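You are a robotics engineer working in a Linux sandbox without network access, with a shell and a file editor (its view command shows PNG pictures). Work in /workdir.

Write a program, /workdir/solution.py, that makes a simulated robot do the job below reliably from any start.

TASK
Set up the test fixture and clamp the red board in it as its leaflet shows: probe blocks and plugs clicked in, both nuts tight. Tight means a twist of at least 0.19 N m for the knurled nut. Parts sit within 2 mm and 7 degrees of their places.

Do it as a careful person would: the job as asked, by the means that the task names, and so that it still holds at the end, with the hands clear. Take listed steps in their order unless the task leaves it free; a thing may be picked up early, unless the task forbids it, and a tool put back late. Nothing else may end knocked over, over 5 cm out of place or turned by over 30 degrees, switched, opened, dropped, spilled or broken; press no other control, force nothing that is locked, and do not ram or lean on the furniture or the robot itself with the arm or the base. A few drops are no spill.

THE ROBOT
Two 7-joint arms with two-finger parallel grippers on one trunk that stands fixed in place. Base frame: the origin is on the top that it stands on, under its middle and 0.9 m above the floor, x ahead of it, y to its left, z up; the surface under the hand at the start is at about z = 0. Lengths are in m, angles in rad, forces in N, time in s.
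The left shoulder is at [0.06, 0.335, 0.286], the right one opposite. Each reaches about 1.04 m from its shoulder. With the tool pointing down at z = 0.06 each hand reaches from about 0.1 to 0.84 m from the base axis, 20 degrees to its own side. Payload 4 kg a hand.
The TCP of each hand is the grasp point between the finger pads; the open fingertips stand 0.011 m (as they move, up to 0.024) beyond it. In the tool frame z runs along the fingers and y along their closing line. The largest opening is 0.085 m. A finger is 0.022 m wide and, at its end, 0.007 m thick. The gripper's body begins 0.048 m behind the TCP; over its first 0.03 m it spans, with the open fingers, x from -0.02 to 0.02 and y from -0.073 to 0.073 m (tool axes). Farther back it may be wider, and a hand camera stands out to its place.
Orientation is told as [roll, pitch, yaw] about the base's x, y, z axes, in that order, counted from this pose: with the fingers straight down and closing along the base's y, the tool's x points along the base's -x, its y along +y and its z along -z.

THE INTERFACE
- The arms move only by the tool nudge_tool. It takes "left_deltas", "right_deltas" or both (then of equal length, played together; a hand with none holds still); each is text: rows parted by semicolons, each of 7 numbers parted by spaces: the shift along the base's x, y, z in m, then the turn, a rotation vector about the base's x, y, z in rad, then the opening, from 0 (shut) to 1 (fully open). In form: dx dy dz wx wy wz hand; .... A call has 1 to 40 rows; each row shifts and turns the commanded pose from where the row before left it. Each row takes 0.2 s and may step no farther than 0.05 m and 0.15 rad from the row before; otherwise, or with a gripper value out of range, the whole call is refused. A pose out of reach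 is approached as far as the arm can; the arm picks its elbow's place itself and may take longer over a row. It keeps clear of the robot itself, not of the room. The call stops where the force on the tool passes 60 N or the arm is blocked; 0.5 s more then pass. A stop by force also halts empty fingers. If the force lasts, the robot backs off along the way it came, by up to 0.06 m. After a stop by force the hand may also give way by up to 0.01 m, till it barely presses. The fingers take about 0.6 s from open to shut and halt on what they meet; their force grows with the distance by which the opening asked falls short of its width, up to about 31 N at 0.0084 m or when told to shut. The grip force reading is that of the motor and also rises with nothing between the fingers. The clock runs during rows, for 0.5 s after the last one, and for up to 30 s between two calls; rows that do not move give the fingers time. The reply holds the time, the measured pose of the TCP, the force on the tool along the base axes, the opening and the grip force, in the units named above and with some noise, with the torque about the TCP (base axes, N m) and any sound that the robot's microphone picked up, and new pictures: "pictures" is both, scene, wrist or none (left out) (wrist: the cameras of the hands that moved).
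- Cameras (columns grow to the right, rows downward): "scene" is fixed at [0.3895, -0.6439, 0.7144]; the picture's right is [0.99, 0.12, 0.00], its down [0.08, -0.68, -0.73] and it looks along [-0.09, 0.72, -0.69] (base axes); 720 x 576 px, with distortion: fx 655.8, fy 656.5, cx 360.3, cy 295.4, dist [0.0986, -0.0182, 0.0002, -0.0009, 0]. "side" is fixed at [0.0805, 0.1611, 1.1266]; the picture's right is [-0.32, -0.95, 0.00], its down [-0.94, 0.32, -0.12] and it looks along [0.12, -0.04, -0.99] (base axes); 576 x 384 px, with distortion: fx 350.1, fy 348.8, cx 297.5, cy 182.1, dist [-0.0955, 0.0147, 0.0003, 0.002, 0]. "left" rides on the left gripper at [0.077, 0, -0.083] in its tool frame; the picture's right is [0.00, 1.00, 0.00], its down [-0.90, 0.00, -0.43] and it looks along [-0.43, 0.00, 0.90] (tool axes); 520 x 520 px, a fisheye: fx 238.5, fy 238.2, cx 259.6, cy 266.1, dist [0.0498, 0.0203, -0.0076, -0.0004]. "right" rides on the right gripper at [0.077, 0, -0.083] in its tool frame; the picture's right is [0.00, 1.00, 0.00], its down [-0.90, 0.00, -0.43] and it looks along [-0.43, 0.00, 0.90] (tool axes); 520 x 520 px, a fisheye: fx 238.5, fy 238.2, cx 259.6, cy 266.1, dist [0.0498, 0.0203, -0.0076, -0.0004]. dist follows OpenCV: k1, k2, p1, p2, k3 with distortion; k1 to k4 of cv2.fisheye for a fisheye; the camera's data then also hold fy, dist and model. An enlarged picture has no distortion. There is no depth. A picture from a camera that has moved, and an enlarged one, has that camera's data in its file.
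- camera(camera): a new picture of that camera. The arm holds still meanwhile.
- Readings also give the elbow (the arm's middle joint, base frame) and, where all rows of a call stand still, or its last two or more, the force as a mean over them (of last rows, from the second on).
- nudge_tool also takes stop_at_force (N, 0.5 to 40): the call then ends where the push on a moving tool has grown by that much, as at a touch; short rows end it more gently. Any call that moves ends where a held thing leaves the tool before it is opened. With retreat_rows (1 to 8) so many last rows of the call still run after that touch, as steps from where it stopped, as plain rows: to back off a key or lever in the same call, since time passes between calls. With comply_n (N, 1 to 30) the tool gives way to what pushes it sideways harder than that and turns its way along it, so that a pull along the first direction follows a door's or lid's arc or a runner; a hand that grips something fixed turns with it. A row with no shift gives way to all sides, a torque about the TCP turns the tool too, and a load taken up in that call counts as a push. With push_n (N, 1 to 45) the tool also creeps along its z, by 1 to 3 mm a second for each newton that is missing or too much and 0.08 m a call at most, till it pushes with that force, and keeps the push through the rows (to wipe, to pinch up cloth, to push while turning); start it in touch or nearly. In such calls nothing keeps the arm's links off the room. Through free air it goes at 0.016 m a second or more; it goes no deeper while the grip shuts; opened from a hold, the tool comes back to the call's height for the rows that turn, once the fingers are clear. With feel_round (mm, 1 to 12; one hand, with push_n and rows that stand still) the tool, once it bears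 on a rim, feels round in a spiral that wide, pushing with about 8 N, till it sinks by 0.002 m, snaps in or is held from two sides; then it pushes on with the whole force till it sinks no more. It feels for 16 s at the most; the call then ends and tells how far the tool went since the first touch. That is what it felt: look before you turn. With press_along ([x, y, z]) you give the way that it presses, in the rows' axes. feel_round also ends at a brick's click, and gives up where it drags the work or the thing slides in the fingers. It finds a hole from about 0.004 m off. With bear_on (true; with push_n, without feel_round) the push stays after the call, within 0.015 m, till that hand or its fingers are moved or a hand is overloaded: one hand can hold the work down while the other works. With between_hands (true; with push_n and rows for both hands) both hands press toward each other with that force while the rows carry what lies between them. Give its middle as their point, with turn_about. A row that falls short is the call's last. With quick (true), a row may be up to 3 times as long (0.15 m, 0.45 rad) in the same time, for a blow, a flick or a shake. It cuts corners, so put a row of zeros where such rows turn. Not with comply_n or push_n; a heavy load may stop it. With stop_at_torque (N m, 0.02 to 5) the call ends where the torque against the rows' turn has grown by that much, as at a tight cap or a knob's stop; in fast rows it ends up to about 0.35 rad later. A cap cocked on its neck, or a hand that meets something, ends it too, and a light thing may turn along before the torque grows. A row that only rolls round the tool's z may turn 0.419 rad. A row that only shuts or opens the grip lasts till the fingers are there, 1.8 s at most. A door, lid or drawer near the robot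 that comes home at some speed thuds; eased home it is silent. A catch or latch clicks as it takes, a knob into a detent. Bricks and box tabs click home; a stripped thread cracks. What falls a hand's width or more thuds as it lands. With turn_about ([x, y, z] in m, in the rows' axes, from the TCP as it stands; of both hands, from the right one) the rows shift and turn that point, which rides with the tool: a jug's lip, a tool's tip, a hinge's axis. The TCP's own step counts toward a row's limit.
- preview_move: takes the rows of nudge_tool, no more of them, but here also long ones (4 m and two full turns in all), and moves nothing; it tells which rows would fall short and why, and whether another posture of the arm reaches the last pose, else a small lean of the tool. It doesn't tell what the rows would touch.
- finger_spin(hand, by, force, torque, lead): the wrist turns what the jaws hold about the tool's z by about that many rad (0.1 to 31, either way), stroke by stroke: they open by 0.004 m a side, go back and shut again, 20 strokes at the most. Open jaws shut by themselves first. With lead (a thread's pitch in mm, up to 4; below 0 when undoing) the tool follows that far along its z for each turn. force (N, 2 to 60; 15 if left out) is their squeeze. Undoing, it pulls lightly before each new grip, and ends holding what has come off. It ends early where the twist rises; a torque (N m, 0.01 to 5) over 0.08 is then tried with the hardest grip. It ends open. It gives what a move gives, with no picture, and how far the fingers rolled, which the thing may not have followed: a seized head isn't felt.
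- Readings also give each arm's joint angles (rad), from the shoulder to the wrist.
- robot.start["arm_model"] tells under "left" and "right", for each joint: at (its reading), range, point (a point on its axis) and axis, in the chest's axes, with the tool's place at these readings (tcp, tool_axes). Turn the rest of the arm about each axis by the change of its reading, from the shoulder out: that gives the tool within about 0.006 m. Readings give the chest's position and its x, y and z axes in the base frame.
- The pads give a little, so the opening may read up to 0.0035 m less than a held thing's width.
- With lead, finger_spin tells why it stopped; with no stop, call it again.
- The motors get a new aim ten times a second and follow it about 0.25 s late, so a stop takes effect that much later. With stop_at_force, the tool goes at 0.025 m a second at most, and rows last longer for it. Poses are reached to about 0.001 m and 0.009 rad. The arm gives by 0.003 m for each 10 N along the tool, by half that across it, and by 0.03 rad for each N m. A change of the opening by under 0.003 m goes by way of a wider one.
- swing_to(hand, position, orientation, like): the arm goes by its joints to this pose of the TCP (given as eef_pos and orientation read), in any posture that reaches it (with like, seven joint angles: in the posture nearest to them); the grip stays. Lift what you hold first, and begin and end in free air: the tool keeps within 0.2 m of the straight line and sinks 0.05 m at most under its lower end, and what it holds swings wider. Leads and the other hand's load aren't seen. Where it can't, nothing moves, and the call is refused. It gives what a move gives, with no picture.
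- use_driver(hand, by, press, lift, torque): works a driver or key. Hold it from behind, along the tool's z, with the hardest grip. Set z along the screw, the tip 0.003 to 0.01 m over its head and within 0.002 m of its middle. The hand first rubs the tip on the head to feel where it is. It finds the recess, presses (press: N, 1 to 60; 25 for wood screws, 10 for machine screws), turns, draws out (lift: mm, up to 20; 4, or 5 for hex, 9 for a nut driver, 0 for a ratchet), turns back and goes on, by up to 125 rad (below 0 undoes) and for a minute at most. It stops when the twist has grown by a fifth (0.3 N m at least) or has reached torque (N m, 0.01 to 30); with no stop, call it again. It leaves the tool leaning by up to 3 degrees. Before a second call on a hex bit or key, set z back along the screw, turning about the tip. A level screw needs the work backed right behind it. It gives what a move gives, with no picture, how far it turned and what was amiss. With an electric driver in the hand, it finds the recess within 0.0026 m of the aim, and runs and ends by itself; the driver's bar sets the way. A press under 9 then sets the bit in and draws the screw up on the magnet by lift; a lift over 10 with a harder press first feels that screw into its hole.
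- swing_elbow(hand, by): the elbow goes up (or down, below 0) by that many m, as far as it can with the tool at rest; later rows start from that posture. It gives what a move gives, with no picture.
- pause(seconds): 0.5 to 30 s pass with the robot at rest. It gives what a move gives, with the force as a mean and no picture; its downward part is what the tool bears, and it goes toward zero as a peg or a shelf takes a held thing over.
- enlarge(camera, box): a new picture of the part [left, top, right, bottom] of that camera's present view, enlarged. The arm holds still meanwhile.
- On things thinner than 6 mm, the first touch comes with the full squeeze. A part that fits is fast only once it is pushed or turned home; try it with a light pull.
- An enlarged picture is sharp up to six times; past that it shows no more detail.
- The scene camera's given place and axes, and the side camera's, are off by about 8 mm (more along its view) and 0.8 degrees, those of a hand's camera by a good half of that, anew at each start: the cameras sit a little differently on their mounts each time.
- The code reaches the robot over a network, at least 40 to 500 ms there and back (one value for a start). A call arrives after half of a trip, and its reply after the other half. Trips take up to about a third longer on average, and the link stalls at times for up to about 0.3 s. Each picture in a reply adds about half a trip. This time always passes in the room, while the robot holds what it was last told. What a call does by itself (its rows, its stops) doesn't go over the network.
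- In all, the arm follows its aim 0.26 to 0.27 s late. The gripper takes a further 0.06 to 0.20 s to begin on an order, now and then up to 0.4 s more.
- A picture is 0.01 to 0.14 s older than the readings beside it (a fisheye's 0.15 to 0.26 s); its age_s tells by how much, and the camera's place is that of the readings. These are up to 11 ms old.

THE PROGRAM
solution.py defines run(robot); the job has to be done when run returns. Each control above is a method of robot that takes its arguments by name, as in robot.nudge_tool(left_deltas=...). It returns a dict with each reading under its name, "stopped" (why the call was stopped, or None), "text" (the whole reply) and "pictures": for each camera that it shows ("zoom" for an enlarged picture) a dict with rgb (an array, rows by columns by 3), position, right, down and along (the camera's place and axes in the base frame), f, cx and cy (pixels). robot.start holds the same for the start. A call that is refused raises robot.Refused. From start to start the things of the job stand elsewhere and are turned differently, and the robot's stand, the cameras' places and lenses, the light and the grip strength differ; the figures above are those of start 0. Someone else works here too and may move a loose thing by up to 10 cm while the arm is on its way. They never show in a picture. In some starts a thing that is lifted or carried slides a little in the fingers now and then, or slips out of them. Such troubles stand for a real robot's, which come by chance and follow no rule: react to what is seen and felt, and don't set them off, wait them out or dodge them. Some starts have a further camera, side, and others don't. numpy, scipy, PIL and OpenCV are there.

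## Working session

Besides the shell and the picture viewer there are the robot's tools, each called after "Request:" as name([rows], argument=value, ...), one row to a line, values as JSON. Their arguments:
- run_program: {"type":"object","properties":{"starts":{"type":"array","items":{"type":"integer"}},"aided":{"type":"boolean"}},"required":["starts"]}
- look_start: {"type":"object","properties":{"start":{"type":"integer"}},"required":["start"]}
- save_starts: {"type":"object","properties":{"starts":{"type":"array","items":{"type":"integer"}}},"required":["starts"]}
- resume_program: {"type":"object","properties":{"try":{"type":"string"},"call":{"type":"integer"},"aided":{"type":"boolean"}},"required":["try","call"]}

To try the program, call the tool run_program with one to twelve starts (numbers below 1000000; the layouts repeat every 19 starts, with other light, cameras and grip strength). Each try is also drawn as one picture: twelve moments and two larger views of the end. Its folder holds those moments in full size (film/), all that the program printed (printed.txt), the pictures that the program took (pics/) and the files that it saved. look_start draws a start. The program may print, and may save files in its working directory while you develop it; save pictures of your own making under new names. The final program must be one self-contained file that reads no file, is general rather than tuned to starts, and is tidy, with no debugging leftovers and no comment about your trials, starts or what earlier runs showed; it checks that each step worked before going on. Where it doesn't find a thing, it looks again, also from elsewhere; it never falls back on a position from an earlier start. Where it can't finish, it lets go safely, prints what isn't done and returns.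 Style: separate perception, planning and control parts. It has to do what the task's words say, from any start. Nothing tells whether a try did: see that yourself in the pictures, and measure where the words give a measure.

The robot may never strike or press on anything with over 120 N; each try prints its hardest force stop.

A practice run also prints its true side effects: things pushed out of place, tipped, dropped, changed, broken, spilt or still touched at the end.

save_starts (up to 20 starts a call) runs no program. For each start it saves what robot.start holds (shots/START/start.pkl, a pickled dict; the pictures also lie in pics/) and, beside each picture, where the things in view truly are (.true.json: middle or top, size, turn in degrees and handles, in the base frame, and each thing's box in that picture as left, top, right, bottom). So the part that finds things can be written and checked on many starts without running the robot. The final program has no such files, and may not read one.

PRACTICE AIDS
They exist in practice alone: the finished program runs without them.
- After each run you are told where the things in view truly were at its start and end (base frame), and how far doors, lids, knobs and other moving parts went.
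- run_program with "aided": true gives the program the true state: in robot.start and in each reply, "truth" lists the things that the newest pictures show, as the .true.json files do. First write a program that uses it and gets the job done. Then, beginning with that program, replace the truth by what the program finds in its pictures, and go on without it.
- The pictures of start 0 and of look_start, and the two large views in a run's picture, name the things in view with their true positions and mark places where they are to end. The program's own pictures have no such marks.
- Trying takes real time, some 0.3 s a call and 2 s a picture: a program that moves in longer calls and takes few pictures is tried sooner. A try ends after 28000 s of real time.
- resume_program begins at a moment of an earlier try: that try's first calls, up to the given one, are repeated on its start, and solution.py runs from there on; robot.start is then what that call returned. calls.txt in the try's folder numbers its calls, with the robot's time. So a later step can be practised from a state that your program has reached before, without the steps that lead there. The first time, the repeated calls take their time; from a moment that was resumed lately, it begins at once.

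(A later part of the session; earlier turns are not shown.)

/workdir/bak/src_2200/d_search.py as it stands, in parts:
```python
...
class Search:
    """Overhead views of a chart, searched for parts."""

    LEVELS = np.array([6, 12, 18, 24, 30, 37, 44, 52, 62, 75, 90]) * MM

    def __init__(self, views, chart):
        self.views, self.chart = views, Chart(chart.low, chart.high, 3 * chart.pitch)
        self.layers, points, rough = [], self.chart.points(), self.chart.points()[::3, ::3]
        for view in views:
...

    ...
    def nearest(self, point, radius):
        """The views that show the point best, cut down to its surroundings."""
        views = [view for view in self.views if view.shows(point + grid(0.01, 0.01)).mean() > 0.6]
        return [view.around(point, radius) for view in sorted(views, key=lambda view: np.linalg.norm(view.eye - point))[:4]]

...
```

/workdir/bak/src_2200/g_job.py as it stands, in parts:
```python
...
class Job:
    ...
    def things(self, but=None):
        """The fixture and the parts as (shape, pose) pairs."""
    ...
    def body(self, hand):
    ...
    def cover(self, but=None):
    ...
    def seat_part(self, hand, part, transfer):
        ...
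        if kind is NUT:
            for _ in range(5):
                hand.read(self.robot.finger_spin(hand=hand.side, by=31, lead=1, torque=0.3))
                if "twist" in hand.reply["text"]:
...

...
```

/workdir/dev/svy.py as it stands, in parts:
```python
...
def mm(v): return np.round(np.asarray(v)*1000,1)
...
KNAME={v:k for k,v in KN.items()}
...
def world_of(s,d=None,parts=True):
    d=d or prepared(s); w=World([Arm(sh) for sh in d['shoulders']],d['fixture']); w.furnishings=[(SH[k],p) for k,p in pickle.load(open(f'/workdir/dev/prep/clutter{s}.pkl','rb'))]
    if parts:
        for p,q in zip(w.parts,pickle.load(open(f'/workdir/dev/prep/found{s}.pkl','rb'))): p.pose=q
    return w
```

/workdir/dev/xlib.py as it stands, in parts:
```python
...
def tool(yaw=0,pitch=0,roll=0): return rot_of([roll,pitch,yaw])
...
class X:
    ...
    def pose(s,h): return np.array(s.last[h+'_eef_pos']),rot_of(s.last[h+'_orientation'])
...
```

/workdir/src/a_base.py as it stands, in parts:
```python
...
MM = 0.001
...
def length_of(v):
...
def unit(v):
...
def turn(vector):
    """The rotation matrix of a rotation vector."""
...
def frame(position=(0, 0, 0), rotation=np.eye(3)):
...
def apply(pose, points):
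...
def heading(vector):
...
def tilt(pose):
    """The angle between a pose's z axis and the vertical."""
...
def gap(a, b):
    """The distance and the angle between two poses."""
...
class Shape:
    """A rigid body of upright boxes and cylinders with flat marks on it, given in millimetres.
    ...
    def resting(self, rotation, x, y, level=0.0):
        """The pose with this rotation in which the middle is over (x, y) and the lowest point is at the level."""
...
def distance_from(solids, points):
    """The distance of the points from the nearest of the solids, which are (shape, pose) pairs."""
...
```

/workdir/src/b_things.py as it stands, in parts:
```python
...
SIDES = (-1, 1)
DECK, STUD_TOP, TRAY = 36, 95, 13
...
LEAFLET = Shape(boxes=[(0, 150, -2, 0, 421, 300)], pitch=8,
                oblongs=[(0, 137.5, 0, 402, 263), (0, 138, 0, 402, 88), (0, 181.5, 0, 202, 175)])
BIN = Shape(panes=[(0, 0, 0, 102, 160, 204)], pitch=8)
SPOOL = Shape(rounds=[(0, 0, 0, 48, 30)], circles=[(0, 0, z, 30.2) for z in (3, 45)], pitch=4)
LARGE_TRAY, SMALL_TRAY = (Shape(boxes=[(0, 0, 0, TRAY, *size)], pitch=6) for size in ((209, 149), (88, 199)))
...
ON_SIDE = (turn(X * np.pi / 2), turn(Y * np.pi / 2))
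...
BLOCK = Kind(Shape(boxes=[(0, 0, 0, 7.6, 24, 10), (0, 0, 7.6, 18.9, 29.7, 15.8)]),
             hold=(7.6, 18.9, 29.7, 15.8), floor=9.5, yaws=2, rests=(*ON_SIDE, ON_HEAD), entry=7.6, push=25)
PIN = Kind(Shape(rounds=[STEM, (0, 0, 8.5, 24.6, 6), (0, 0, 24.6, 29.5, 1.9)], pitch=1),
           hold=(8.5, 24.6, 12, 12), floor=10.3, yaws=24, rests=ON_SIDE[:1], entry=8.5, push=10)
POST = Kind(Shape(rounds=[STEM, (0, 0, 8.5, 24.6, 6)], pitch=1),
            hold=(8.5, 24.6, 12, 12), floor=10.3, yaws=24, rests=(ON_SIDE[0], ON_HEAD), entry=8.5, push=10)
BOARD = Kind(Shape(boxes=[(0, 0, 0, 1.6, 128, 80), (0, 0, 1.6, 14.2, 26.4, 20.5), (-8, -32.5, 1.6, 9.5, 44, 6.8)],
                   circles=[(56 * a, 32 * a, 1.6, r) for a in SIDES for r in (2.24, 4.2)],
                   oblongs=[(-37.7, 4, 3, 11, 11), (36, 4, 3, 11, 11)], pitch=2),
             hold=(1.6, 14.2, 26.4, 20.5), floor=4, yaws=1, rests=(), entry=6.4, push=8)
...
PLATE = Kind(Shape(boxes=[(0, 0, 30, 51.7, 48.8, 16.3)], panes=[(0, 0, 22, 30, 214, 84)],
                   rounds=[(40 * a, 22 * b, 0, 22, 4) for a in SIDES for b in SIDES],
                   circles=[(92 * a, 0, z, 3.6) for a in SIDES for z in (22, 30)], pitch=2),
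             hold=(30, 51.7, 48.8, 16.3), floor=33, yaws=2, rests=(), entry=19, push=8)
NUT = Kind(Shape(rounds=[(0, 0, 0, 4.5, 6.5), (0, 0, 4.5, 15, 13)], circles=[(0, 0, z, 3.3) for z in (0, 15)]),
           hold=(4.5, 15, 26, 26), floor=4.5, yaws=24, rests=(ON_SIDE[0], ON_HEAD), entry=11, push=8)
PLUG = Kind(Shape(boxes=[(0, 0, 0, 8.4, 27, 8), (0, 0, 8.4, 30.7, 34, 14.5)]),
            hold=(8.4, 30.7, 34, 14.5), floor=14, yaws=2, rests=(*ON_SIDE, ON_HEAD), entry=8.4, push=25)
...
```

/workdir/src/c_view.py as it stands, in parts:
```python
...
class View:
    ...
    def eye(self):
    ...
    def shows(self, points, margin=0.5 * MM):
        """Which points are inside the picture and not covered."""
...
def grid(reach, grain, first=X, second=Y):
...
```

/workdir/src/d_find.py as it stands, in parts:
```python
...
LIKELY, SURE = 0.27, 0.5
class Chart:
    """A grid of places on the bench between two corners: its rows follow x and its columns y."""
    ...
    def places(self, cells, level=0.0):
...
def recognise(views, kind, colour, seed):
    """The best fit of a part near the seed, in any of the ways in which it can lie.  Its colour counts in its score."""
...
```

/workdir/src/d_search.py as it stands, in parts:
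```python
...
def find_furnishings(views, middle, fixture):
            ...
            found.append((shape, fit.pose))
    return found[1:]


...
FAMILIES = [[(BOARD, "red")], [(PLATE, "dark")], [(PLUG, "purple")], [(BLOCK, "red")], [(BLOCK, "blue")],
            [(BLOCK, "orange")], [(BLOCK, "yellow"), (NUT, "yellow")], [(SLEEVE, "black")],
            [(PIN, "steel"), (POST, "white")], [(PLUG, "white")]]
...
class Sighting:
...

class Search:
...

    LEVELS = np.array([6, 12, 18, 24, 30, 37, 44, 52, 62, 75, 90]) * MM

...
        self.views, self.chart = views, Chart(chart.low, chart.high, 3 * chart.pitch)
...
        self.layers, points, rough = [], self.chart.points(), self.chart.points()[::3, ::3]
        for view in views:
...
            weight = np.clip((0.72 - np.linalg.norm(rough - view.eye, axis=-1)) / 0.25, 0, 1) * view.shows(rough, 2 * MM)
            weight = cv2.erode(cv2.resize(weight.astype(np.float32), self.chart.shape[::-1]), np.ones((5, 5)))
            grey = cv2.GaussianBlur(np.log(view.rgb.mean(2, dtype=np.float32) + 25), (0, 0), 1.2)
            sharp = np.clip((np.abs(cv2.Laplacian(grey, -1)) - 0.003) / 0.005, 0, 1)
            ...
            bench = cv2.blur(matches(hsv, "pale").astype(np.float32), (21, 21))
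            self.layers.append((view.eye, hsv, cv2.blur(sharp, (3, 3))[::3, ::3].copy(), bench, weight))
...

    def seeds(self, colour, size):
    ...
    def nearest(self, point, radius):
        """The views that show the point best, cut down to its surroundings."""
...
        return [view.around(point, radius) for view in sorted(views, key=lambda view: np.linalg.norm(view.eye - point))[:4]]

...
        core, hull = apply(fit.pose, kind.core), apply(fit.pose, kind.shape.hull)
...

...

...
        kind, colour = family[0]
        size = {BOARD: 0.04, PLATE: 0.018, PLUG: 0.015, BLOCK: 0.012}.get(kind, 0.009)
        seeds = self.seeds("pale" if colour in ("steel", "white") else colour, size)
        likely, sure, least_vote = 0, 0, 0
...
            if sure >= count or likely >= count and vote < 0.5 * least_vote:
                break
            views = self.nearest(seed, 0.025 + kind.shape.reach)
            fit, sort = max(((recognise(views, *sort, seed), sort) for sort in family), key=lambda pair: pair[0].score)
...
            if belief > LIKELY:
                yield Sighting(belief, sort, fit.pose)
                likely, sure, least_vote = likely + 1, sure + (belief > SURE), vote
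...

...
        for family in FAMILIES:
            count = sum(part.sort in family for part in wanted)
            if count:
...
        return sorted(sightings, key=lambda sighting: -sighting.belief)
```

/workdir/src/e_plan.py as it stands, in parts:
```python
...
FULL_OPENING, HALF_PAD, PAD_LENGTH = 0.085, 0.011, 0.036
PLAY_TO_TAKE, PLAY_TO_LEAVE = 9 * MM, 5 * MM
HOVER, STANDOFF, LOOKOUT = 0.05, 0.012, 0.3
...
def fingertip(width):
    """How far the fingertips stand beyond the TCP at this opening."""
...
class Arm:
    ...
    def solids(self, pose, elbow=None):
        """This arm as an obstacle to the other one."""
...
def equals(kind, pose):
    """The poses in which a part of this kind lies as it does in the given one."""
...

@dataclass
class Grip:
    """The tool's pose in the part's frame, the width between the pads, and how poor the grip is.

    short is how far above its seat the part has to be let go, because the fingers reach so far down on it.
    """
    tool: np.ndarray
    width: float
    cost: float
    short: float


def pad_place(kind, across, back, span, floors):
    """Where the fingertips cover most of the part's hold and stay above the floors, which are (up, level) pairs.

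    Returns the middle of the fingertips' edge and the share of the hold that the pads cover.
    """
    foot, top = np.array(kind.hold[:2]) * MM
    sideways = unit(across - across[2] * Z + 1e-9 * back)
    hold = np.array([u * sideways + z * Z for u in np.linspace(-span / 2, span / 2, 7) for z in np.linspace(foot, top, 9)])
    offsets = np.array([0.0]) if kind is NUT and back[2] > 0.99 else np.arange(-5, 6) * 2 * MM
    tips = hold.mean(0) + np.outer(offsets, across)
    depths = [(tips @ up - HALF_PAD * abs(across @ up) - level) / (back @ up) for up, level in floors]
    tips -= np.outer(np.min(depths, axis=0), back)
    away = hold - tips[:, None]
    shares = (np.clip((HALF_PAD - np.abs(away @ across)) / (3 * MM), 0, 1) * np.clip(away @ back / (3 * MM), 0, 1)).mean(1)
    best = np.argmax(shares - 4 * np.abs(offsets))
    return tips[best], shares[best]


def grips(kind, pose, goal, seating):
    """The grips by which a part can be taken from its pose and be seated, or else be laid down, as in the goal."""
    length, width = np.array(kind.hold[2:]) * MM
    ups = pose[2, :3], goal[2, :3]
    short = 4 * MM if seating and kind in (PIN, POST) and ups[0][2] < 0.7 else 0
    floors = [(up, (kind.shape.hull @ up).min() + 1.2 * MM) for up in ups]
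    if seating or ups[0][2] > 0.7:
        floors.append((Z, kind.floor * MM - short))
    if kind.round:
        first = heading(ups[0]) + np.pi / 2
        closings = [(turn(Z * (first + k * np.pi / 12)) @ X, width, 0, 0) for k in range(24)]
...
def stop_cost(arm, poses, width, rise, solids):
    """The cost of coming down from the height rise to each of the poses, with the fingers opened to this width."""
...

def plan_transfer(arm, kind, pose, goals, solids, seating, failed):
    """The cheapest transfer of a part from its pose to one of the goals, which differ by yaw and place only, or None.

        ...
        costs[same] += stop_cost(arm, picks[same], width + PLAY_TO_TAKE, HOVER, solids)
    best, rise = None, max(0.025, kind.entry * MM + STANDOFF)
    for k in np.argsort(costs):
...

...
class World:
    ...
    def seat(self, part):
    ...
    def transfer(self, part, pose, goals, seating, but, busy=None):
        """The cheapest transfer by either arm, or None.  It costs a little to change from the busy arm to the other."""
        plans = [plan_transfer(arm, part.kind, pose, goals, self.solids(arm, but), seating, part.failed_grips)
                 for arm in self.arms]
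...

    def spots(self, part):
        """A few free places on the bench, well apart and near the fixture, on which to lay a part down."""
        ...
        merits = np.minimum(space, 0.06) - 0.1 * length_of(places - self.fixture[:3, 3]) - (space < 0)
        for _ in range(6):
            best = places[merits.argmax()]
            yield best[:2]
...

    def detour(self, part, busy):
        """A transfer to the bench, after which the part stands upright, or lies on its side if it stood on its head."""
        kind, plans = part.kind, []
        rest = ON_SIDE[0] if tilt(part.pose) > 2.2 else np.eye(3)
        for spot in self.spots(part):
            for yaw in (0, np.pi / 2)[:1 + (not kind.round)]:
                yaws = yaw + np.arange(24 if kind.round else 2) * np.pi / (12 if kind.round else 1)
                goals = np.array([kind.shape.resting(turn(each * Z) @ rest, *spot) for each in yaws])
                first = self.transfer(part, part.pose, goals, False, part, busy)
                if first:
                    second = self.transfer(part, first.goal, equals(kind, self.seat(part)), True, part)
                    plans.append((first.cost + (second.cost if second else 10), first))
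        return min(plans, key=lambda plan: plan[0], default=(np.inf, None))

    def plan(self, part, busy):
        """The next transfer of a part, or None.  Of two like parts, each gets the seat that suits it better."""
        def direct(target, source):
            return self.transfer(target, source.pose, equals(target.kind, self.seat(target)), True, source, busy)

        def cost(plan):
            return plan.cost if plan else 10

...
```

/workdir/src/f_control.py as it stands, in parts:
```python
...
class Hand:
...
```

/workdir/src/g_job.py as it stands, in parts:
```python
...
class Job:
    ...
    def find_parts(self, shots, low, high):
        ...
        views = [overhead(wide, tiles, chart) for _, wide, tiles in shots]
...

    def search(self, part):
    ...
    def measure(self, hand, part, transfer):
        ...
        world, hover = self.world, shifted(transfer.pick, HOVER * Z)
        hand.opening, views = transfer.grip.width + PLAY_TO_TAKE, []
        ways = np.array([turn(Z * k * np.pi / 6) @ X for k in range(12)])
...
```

```bash
cd /workdir && python3 - <<'E'
p='/workdir/src/g_job.py'; s=open(p).read()
s=s.replace('''        for view in views:
            view.cover += world.furnishings + world.things()
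        known = world.body() + world.furnishings + world.things()
        world.note(Search(views, chart).find(world.lost(), known, world.doubts))
''','''        search = Search(views, chart, world.body() + world.furnishings + world.things(), world.doubts)
        world.note(search.find(world.lost()))
''')
open(p,'w').write(s)
p='/workdir/src/d_search.py'; s=open(p).read()
a=s.index('def credit('); b=s.index('class Search:')
s=s[:a]+s[b:]
s=s.replace('''    """Overhead views of a chart, searched for parts."""
''','''    """Overhead views of a chart, searched for parts among the known things.  At the doubts none was found before."""
''')
s=s.replace('''    def __init__(self, views, chart):
        self.views, self.chart = views, Chart(chart.low, chart.high, 3 * chart.pitch)
''','''    def __init__(self, views, chart, known, doubts):
        self.views, self.chart = views, Chart(chart.low, chart.high, 3 * chart.pitch)
        self.known, self.doubts = list(known), doubts
''')
s=s.replace('''        for view in views:
            weight = np.clip(''','''        for view in views:
            view.cover += [(shape, pose) for shape, pose in known if shape is LEAFLET]
            weight = np.clip(''')
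s=s.replace('''.copy(), bench, weight))
''','''.copy(), bench, weight))
            view.cover += known
''')
a=s.index('    def sight(self')
s=s[:a]+'''    def credit(self, fit, kind):
        """How far a fit is believed: less if it is mostly hidden, not upright, sunk into something, or in doubt."""
        core, hull = apply(fit.pose, kind.core), apply(fit.pose, kind.shape.hull)
        sunk = min(hull[:, 2].min(), distance_from(self.known, hull).min()) < -3.5 * MM
        flaws = 0.04 * (tilt(fit.pose) > 0.1) + 0.08 * sunk + 0.1 * sum(length_of(core - doubt) < 0.012 for doubt in self.doubts)
        return (fit.score * min(1, fit.count / len(kind.shape.points)) - flaws) * (distance_from(self.known, core) > 1 * MM)

    def is_free(self, seed):
        return distance_from([thing for thing in self.known if thing[0] not in (LARGE_TRAY, SMALL_TRAY)], seed) > 4 * MM

    def sight(self, family, count):
        """Sightings of a family of look-alikes at the best seeds, until so many are found."""
        kind, colour = family[0]
        size = {BOARD: 0.04, PLATE: 0.018, PLUG: 0.015, BLOCK: 0.012}.get(kind, 0.009)
        seeds = self.seeds("pale" if colour in ("steel", "white") else colour, size)
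        likely, sure, least_vote = 0, 0, 0
        for vote, seed in itertools.islice(((vote, seed) for vote, seed in seeds if self.is_free(seed)), 7 + 3 * count):
            if sure >= count or likely >= count and vote < 0.5 * least_vote:
                break
            views = self.nearest(seed, 0.025 + kind.shape.reach)
            fit, sort = max(((recognise(views, *sort, seed), sort) for sort in family), key=lambda pair: pair[0].score)
            belief = self.credit(fit, sort[0])
            if belief > LIKELY:
                yield Sighting(belief, sort, fit.pose)
                likely, sure, least_vote = likely + 1, sure + (belief > SURE), vote
                self.known += [(sort[0].shape, fit.pose)] * int(belief > (LIKELY + SURE) / 2)

    def find(self, wanted):
        """Sightings of the wanted parts, best first."""
        sightings = []
        for family in FAMILIES:
            count = sum(part.sort in family for part in wanted)
            if count:
                sightings += self.sight(family, count)
        return sorted(sightings, key=lambda sighting: -sighting.belief)
'''
s=s.replace("views = [view for view in self.views if view.shows(point + grid(0.01, 0.01)).mean() > 0.6]","views = [view for view in self.views if view.shows(point + 8 * MM * Z + grid(0.01, 0.01)).mean() > 0.6]")
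open(p,'w').write(s)
E
OMP_NUM_THREADS=1 python3 dev/t3.py $(seq 0 18)
```

```text
1 low (0.44, 'pin') wplug 0.63 [109  -4]; <post 0.42 [  8 603  48] t87>; <post 0.42 [ 18 604  59] t87> | MISSED [('support post', [0.136, 0.488, 0.012]), ('support post', [0.194, 0.528, 0.012])] | spare [('post', 0.42), ('post', 0.42), ('post', 0.4)] 36
0 low (0.41, 'plug') <post 0.55 [577 272   4] t95>; wplug 0.39 [ 171 -141] | MISSED [('support post', [0.122, 0.143, 0.012])] | spare [('post', 0.4), ('sleeve', 0.29)] 40
2 low (0.5, 'plate') wplug 0.44 [ 172 -192] | spare [('plug', 0.38), ('sleeve', 0.31), ('plug', 0.28)] 28
3 low (0.52, 'pin') wplug 0.49 [159 -30] | spare [('plug', 0.37)] 26
4 low (0.4, 'post') wplug 0.48 [ 327 -273] | spare [('block', 0.27)] 34
5 low (0.43, 'post') wplug 0.49 [124 253] | spare [('sleeve', 0.34), ('post', 0.29), ('pin', 0.27)] 36
6 low (0.4, 'pin') wplug 0.43 [ 208 -270] | spare [] 25
7 low (0.52, 'plate') wplug 0.49 [191 -32] | spare [('plug', 0.39)] 28
8 low (0.52, 'plate') wplug 0.50 [214  27] | spare [] 22
10 low (0.5, 'post') wplug 0.57 [234 311] | spare [] 20
9 low (0.37, 'post') wplug 0.47 [ 287 -328] | spare [('plug', 0.39), ('post', 0.37), ('post', 0.34)] 39
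11 low (0.51, 'plate') wplug 0.53 [172 -59] | spare [] 18
12 low (0.45, 'post') wplug 0.47 [ 328 -191]; post 0.45 [[-2.   1.5  0.5] yaw0 tilt 12/0] | spare [('post', 0.28)] 34
13 low (0.44, 'post') wplug 0.54 [171 -90] | spare [('post', 0.3), ('post', 0.3)] 27
14 low (0.41, 'post') wplug 0.56 [221 -73]; board 0.50 [[-0.7  0.5  0.7] yaw-180 tilt 2/0] | spare [('post', 0.37), ('post', 0.34), ('post', 0.28)] 34
15 low (0.48, 'post') wplug 0.55 [186 -76] | spare [('post', 0.47), ('post', 0.42), ('post', 0.4)] 31
16 low (0.46, 'plate') wplug 0.53 [159 226] | spare [] 23
17 low (0.49, 'post') wplug 0.55 [157 100] | spare [('post', 0.3), ('post', 0.27)] 38
18 low (0.45, 'plate') wplug 0.49 [ 77 101] | spare [] 22
```

```bash
cd /workdir && python3 - <<'E'
p='/workdir/src/d_search.py'; s=open(p).read()
a=s.index('    def credit('); b=s.index('    def is_free')
s=s[:a]+'''    def credit(self, fit, kind):
        """How far a fit is believed: less if it is mostly hidden, not upright, sunk in, afloat, or in doubt."""
        core, hull = apply(fit.pose, kind.core), apply(fit.pose, kind.shape.hull)
        support = min(hull[:, 2].min(), distance_from(self.known, hull).min())
        flaws = (0.04 * (tilt(fit.pose) > 0.1) + 0.08 * (support < -3.5 * MM) + 0.2 * (support > 6 * MM)
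                 + 0.1 * sum(length_of(core - doubt) < 0.012 for doubt in self.doubts))
        return (fit.score * min(1, fit.count / len(kind.shape.points)) - flaws) * (distance_from(self.known, core) > 1 * MM)

'''+s[b:]
s=s.replace('''    return found[1:]
''','''    return found[1:] + [(LEAFLET_STAND, pose) for shape, pose in found if shape is LEAFLET]
''').replace("if shape is LEAFLET]\n            weight","if shape is LEAFLET_STAND]\n            weight")
open(p,'w').write(s)
p='/workdir/src/b_things.py'; s=open(p).read()
s=s.replace('''BIN = Shape''','''LEAFLET_STAND = Shape(boxes=[(0, 150, -250, 0, 430, 300)], pitch=100)
BIN = Shape''')
open(p,'w').write(s)
p='/workdir/dev/svy.py'; s=open(p).read()
s=s.replace("    if parts:\n","    w.furnishings+=[(LEAFLET_STAND,p) for sh,p in w.furnishings if sh is LEAFLET]\n    if parts:\n")
open(p,'w').write(s)
E
cat > dev/plan_test.py <<'E'
from svy import *
import sys
from multiprocessing import Pool
def one(s):
    w=world_of(s); line=[]; t0=time.time(); busy=None
    for p in w.parts:
        if p.pose is None: line.append(p.name+' LOST'); continue
        txt=''
        for k in range(4):
            tr=w.plan(p,busy)
            if tr is None: txt+=f"NONE{mm(p.pose[:2,3]).astype(int)}"; break
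            busy=tr.arm; txt+=f"{'lr'[w.arms.index(tr.arm)]}{tr.cost:.1f}/{np.degrees(np.arccos(-tr.grip.tool[2,2])):.0f}"+('w' if tr.grip.width>0.0262 else '')+('' if tr.seating else '>')
            p.pose=tr.goal
            if tr.seating: break
        p.pose=w.seat(p); p.seated=True
        if '>' in txt or 'NONE' in txt or tr.cost>1.2: line.append(KNAME[p.kind]+':'+txt)
    print(s,' '.join(line),f'{time.time()-t0:.0f}s',flush=True)
with Pool(2) as P: P.map(one,list(map(int,sys.argv[1:])),1)
E
export OMP_NUM_THREADS=1; python3 dev/t3.py 0 1 14 15; python3 dev/plan_test.py $(seq 0 18)
```

```text
0 low (0.4, 'post') wplug 0.39 [ 171 -141] | spare [('sleeve', 0.29)] 36
1 low (0.4, 'post') wplug 0.63 [109  -4] | spare [] 39
15 low (0.48, 'post') wplug 0.55 [186 -76] | spare [] 25
14 low (0.41, 'post') wplug 0.56 [221 -73]; board 0.50 [[-0.7  0.5  0.7] yaw-180 tilt 2/0] | spare [] 29
0 block:r1.3/18w plug:l1.3/18 16s
1 block:l3.1/36 22s
2  15s
4 block:r1.5/27 15s
3 nut:l0.3/18>r0.1/0 25s
6 pin:l2.5/45 12s
5  15s
8 block:l2.8/45w 16s
9 post:NONE[404 266] 14s
7 nut:r0.6/27>r0.1/0 nut:r0.3/18>r0.1/0 38s
10 block:l1.9/27w board:l1.4/27 plug:r1.3/18w>l0.7/9w plug:r1.2/18 21s
11  18s
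12  16s
13 nut:l0.6/27>l0.1/0 nut:l0.3/18>r0.1/0 35s
14 nut:l0.3/18>r0.1/0 25s
16 block:l2.0/36w nut:r0.3/18>r0.1/0 26s
15 nut:l0.3/18>r0.1/0 nut:r0.3/18>r0.1/0 plug:r2.0/27 38s
17  18s
18 board:l1.7/27w>l0.8/9w nut:l0.2/9>r1.4/0 plug:l2.4/18 plug:r1.3/18 31s
```

```bash
cd /workdir && python3 - <<'E'
p='/workdir/src/e_plan.py'; s=open(p).read()
a=s.index('@dataclass\nclass Grip:'); b=s.index('@dataclass\nclass Transfer')
s=s[:a]+'''@dataclass
class Grip:
    """The tool's pose in the part's frame, the width between the pads, the opening before, and how poor the grip is.

    short is how far above its seat the part has to be let go, because the fingers reach so far down on it.
    """
    tool: np.ndarray
    width: float
    opening: float
    cost: float
    short: float


def faces(kind, up, endwise):
    """The ways to close on a part: the closing line, the thickness, points of the face that the pads meet, and a cost."""
    foot, top, length, width = np.array(kind.hold) * MM
    if kind.round:
        ways = [(turn(Z * (heading(up) + k * np.pi / 12)) @ X, width, 0, 0) for k in range(24)]
    else:
        ways = [(a * Y, width, min(length, 16 * MM), 0) for a in SIDES]
        ways += [(a * X, length, min(width, 16 * MM), 0.3) for a in SIDES if kind is not PLATE]
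    for closing, thickness, span, cost in ways:
        yield closing, thickness, np.array([u * np.cross(Z, closing) + z * Z for z in np.linspace(foot, top, 9)
                                            for u in np.linspace(-span / 2, span / 2, 7)]), cost
    if endwise:
        for a in SIDES:
            yield a * Z, np.ptp(kind.shape.hull[:, 2]), kind.shape.middle + grid(3 * MM, 1.5 * MM), 0.5


def pad_place(face, across, back, floors, offsets):
    """Where the fingertips cover most of the face and stay above the floors, which are (up, level) pairs.

    Returns the middle of the fingertips' edge and the share of the face that the pads cover.
    """
    tips = face.mean(0) + np.outer(offsets, across)
    depths = [(tips @ up - HALF_PAD * abs(across @ up) - level) / (back @ up) for up, level in floors]
    tips -= np.outer(np.min(depths, axis=0), back)
    away = face - tips[:, None]
    shares = (np.clip((HALF_PAD - np.abs(away @ across)) / (3 * MM), 0, 1) * np.clip(away @ back / (3 * MM), 0, 1)).mean(1)
    best = np.argmax(shares - 4 * np.abs(offsets))
    return tips[best], shares[best]


def grips(kind, pose, goal, seating, cramped):
    """The grips by which a part can be taken from its pose and be seated, or else be laid down, as in the goal.

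    For a cramped place there are also grips with less play, off the middle, and high enough to clear a tray.
    """
    ups = pose[2, :3], goal[2, :3]
    short = 4 * MM if seating and kind in (PIN, POST) and ups[0][2] < 0.7 else 0
    floors = [(up, (kind.shape.hull @ up).min() + 1.2 * MM) for up in ups]
    if seating or ups[0][2] > 0.7:
        floors.append((Z, kind.floor * MM - short))
    centred = seating and kind is NUT
    manners = [(floors, np.zeros(1) if centred else np.arange(-5, 6) * 2 * MM)]
    if cramped:
        manners += [(floors, np.array([a * 6 * MM])) for a in SIDES if not centred]
        manners += [(floors + [(ups[0], (TRAY + 1.5) * MM - pose[2, 3])], manners[0][1])]
    for closing, thickness, face, cost in faces(kind, ups[0], kind.round and max(abs(up[2]) for up in ups) < 0.3):
        if abs(closing @ ups[0]) > (0.45 if abs(ups[0][2]) > 0.8 else 0.2) or abs(closing @ ups[1]) > 0.2:
            continue
        for lean in [0] if centred else np.radians(np.arange(-63, 64, 9)):
            back = turn(closing * lean) @ unit(ups[1] - (ups[1] @ closing) * closing)
            across, leans = np.cross(back, closing), np.arccos(np.clip([back @ up for up in ups], -1, 1))
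            for manner in manners if leans.max() < 1.12 else []:
                tip, share = pad_place(face, across, back, *manner)
                tool = frame(tip + fingertip(thickness) * back, np.array([across, closing, -back]).T)
                flaws = cost + 0.6 * leans[0] ** 2 + 1.2 * leans[1] ** 2 + 2 * (1 - share) ** 2
                if share > 0.2:
                    yield Grip(tool, thickness, thickness + PLAY_TO_TAKE, flaws, short)
                if share > 0.2 and cramped:
                    yield Grip(tool, thickness, thickness + PLAY_TO_LEAVE, flaws + 0.4, short)


'''+s[b:]
a=s.index('def plan_transfer('); b=s.index('    best, rise = None')
s=s[:a]+'''def plan_transfer(arm, choices, kind, pose, goals, solids, seating, failed):
    """The cheapest transfer of a part, by one of the grips, to one of the goals, which differ by their yaw; or None.

    Picks like those that have failed cost more.
    """
    picks = np.array([pose @ grip.tool for grip in choices])
    costs = np.array([grip.cost + sum(other is arm and gap(pick, before)[1] < 0.4 for other, before in failed)
                      for grip, pick in zip(choices, picks)])
    for opening in {grip.opening for grip in choices}:
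        same = np.array([grip.opening == opening for grip in choices])
        costs[same] += stop_cost(arm, picks[same], opening, HOVER, solids)
'''+s[b:]
a=s.index('        plans = [plan_transfer(arm, part.kind, pose, goals'); b=s.index('    def spots(')
s=s[:a]+'''        for cramped in (False, True):
            choices = list(grips(part.kind, pose, goals[0], seating, cramped))
            plans = [plan_transfer(arm, choices, part.kind, pose, goals, self.solids(arm, but), seating, part.failed_grips)
                     for arm in self.arms]
            best = min(filter(None, plans), key=lambda plan: plan.cost + 0.25 * (plan.arm is not busy), default=None)
            if best and best.cost < 1:
                break
        return best

'''+s[b:]
a=s.index('    def detour('); b=s.index('    def plan(self')
s=s[:a]+'''    def detour(self, part, busy):
        """The cost of going by way of the bench, and the first transfer for that.

        The part is stood upright there if it can be.  Otherwise it is laid on its side, or just moved to a freer place.
        """
        kind, plans = part.kind, []
        for rest in (np.eye(3), ON_SIDE[0])[:1 + (tilt(part.pose) > 0.8)]:
            for spot, yaw in itertools.product(self.spots(part), (0, np.pi / 2)[:2 - kind.round]):
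                yaws = yaw + np.arange(0, 6.28, np.pi / (12 if kind.round else 1))
                goals = np.array([kind.shape.resting(turn(each * Z) @ rest, *spot) for each in yaws])
                first = self.transfer(part, part.pose, goals, False, part, busy)
                if first:
                    second = self.transfer(part, first.goal, equals(kind, self.seat(part)), True, part)
                    plans.append((first.cost + (second.cost if second else 5), first))
                    if plans[-1][0] < 1.2:
                        break
            if plans:
                break
        return min(plans, key=lambda plan: plan[0], default=(np.inf, None))

'''+s[b:]
s=s.replace("        for _ in range(6):\n            best = places[merits","        for _ in range(5):\n            best = places[merits")
open(p,'w').write(s)
p='/workdir/src/g_job.py'; s=open(p).read()
s=s.replace("hand.opening, views = transfer.grip.width + PLAY_TO_TAKE, []","hand.opening, views = transfer.grip.opening, []")
open(p,'w').write(s)
E
grep -n "second.cost\|rest in" src/e_plan.py | head; export OMP_NUM_THREADS=1; python3 dev/plan_test.py $(seq 0 18)
```

```text
416:        for rest in (np.eye(3), ON_SIDE[0])[:1 + (tilt(part.pose) > 0.8)]:
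423:                    plans.append((first.cost + (second.cost if second else 5), first))
0 block:r1.3/18w plug:l1.2/18 6s
1 block:l3.1/36 9s
2  5s
3 nut:l0.3/18>r0.1/0 9s
4 block:r1.5/27 6s
5  6s
6 pin:l2.5/45 6s
8 block:l2.8/45w 6s
7 nut:r0.6/27>r0.1/0 nut:r0.3/18>r0.1/0 8s
9 post:r0.9/81>r2.1/36 8s
10 block:l1.9/27w board:l1.4/27 plug:r1.3/18w>l0.7/9w 9s
11  6s
12  7s
14 nut:l0.6/27>r0.1/0 6s
13 nut:l0.6/27>l0.1/0 nut:l0.6/27>r0.1/0 9s
16 block:l2.0/36w nut:r0.3/18>r0.1/0 7s
15 nut:l0.3/18>r0.1/0 nut:r0.3/18>r0.1/0 plug:r1.9/27 8s
17  6s
18 board:l1.7/27w>l0.8/9w nut:l0.2/9>r1.4/0 plug:l1.9/18w plug:r1.2/18 13s
```

```bash
cd /workdir && ls -la . src dev runs bak | head -150 && wc -l src/*.py && cat build.sh
```

```text
.:
total 132
drwxr-xr-x 11 agent agent  4096 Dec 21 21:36 .
drwxr-xr-x 22 root  root   4096 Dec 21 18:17 ..
drwx------  3 agent agent  4096 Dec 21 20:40 .config
drwxr-xr-x  2 agent agent  4096 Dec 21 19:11 __pycache__
drwxr-xr-x  3 agent agent  4096 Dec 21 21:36 bak
-rwxr-xr-x  1 agent agent   338 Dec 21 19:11 build.sh
drwxr-xr-x  4 agent agent  4096 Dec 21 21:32 dev
drwxr-xr-x  2 agent agent  4096 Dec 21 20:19 pics
drwxr-xr-x 37 agent agent  4096 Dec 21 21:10 runs
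drwxr-xr-x 21 agent agent  4096 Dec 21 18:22 shots
-rw-r--r--  1 agent agent 75460 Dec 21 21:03 solution.py
drwxr-xr-x  2 agent agent  4096 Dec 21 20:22 src
drwxr-xr-x  3 agent agent  4096 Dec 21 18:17 start0
-rw-r--r--  1 agent agent   862 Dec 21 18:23 tr.py

bak:
total 12
drwxr-xr-x  3 agent agent 4096 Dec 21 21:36 .
drwxr-xr-x 11 agent agent 4096 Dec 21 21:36 ..
drwxr-xr-x  2 agent agent 4096 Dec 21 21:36 src_2200

dev:
total 111980
drwxr-xr-x  4 agent agent     4096 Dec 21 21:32 .
drwxr-xr-x 11 agent agent     4096 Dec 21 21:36 ..
drwxr-xr-x  2 agent agent     4096 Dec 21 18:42 __pycache__
-rw-r--r--  1 agent agent   937633 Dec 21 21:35 a.png
-rw-r--r--  1 agent agent 51137022 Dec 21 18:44 all0.pkl
-rw-r--r--  1 agent agent     2269 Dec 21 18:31 cal0.py
-rw-r--r--  1 agent agent     2258 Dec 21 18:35 cal1.py
-rw-r--r--  1 agent agent     1283 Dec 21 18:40 dims.py
-rw-r--r--  1 agent agent     2441 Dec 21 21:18 hooks.py
-rw-r--r--  1 agent agent      622 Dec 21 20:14 hooks_now.py
-rw-r--r--  1 agent agent     3615 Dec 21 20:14 hooks_truth0.py
-rw-r--r--  1 agent agent      212 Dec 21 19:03 lib.py
-rw-r--r--  1 agent agent 23538974 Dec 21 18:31 log4.pkl
-rw-r--r--  1 agent agent 19480541 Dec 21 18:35 log5.pkl
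-rw-r--r--  1 agent agent      867 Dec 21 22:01 plan_test.py
drwxr-xr-x  2 agent agent     4096 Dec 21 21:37 prep
-rw-r--r--  1 agent agent 19480541 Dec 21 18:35 raw5.pkl
-rw-r--r--  1 agent agent      582 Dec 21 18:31 sheet.py
-rw-r--r--  1 agent agent     4301 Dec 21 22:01 svy.py
-rw-r--r--  1 agent agent     1248 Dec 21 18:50 t1.py
-rw-r--r--  1 agent agent      658 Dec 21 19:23 t2.py
-rw-r--r--  1 agent agent      753 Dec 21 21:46 t3.py
-rw-r--r--  1 agent agent     1842 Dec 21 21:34 t4.py
-rw-r--r--  1 agent agent      723 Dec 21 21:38 t5.py
-rw-r--r--  1 agent agent     4939 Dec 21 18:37 xlib.py

runs:
total 148
drwxr-xr-x 37 agent agent 4096 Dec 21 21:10 .
drwxr-xr-x 11 agent agent 4096 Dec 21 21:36 ..
drwxr-xr-x  4 agent agent 4096 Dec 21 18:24 002_start0
drwxr-xr-x  4 agent agent 4096 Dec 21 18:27 003_start0
drwxr-xr-x  4 agent agent 4096 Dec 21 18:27 003_start1
drwxr-xr-x  4 agent agent 4096 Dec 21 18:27 003_start10
drwxr-xr-x  4 agent agent 4096 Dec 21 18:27 003_start19
drwxr-xr-x  4 agent agent 4096 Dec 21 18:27 003_start2
drwxr-xr-x  4 agent agent 4096 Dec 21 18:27 003_start3
drwxr-xr-x  4 agent agent 4096 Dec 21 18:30 004_start0
drwxr-xr-x  4 agent agent 4096 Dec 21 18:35 005_start0
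drwxr-xr-x  4 agent agent 4096 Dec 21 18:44 006_start0
drwxr-xr-x  4 agent agent 4096 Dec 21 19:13 007_start0
drwxr-xr-x  4 agent agent 4096 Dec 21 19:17 008_start0
drwxr-xr-x  4 agent agent 4096 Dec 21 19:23 009_start0
drwxr-xr-x  4 agent agent 4096 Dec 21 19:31 010_start0
drwxr-xr-x  4 agent agent 4096 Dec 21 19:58 011_start0
drwxr-xr-x  3 agent agent 4096 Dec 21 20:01 012_start3
drwxr-xr-x  4 agent agent 4096 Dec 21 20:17 013_start0
drwxr-xr-x  4 agent agent 4096 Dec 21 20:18 013_start10
drwxr-xr-x  4 agent agent 4096 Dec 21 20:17 013_start6
drwxr-xr-x  4 agent agent 4096 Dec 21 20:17 013_start8
drwxr-xr-x  4 agent agent 4096 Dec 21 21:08 014_start1
drwxr-xr-x  4 agent agent 4096 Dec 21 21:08 014_start16
drwxr-xr-x  4 agent agent 4096 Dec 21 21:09 014_start2
drwxr-xr-x  4 agent agent 4096 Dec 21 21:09 014_start3
drwxr-xr-x  4 agent agent 4096 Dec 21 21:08 014_start4
drwxr-xr-x  4 agent agent 4096 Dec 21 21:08 014_start5
drwxr-xr-x  4 agent agent 4096 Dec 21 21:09 014_start7
drwxr-xr-x  4 agent agent 4096 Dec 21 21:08 014_start9
drwxr-xr-x  4 agent agent 4096 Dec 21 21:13 015_start11
drwxr-xr-x  4 agent agent 4096 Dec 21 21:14 015_start12
drwxr-xr-x  4 agent agent 4096 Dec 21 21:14 015_start13
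drwxr-xr-x  4 agent agent 4096 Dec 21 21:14 015_start14
drwxr-xr-x  4 agent agent 4096 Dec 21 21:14 015_start15
drwxr-xr-x  4 agent agent 4096 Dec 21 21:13 015_start17
drwxr-xr-x  4 agent agent 4096 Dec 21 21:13 015_start18

src:
total 112
drwxr-xr-x  2 agent agent  4096 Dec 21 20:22 .
drwxr-xr-x 11 agent agent  4096 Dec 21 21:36 ..
-rw-r--r--  1 agent agent  7921 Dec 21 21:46 a_base.py
-rw-r--r--  1 agent agent  7679 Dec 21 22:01 b_things.py
-rw-r--r--  1 agent agent 11972 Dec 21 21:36 c_view.py
-rw-r--r--  1 agent agent 13055 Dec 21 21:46 d_find.py
-rw-r--r--  1 agent agent  7357 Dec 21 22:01 d_search.py
-rw-r--r--  1 agent agent 23858 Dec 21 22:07 e_plan.py
-rw-r--r--  1 agent agent  6880 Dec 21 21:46 f_control.py
-rw-r--r--  1 agent agent 17023 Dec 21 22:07 g_job.py
  181 src/a_base.py
  142 src/b_things.py
  228 src/c_view.py
  227 src/d_find.py
  123 src/d_search.py
  448 src/e_plan.py
  146 src/f_control.py
  343 src/g_job.py
 1838 total
#!/bin/bash
# build.sh [dev [checkpoint]]: concatenates src to solution.py; with dev, appends the development hooks
cd /workdir
cat src/*.py > solution.py
if [ "$1" = dev ]; then printf '\n\nRESUME = "%s"\nexec(open("/workdir/dev/hooks.py").read())\n' "$2" >> solution.py; fi
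python3 -c "import ast;ast.parse(open('solution.py').read())"
```

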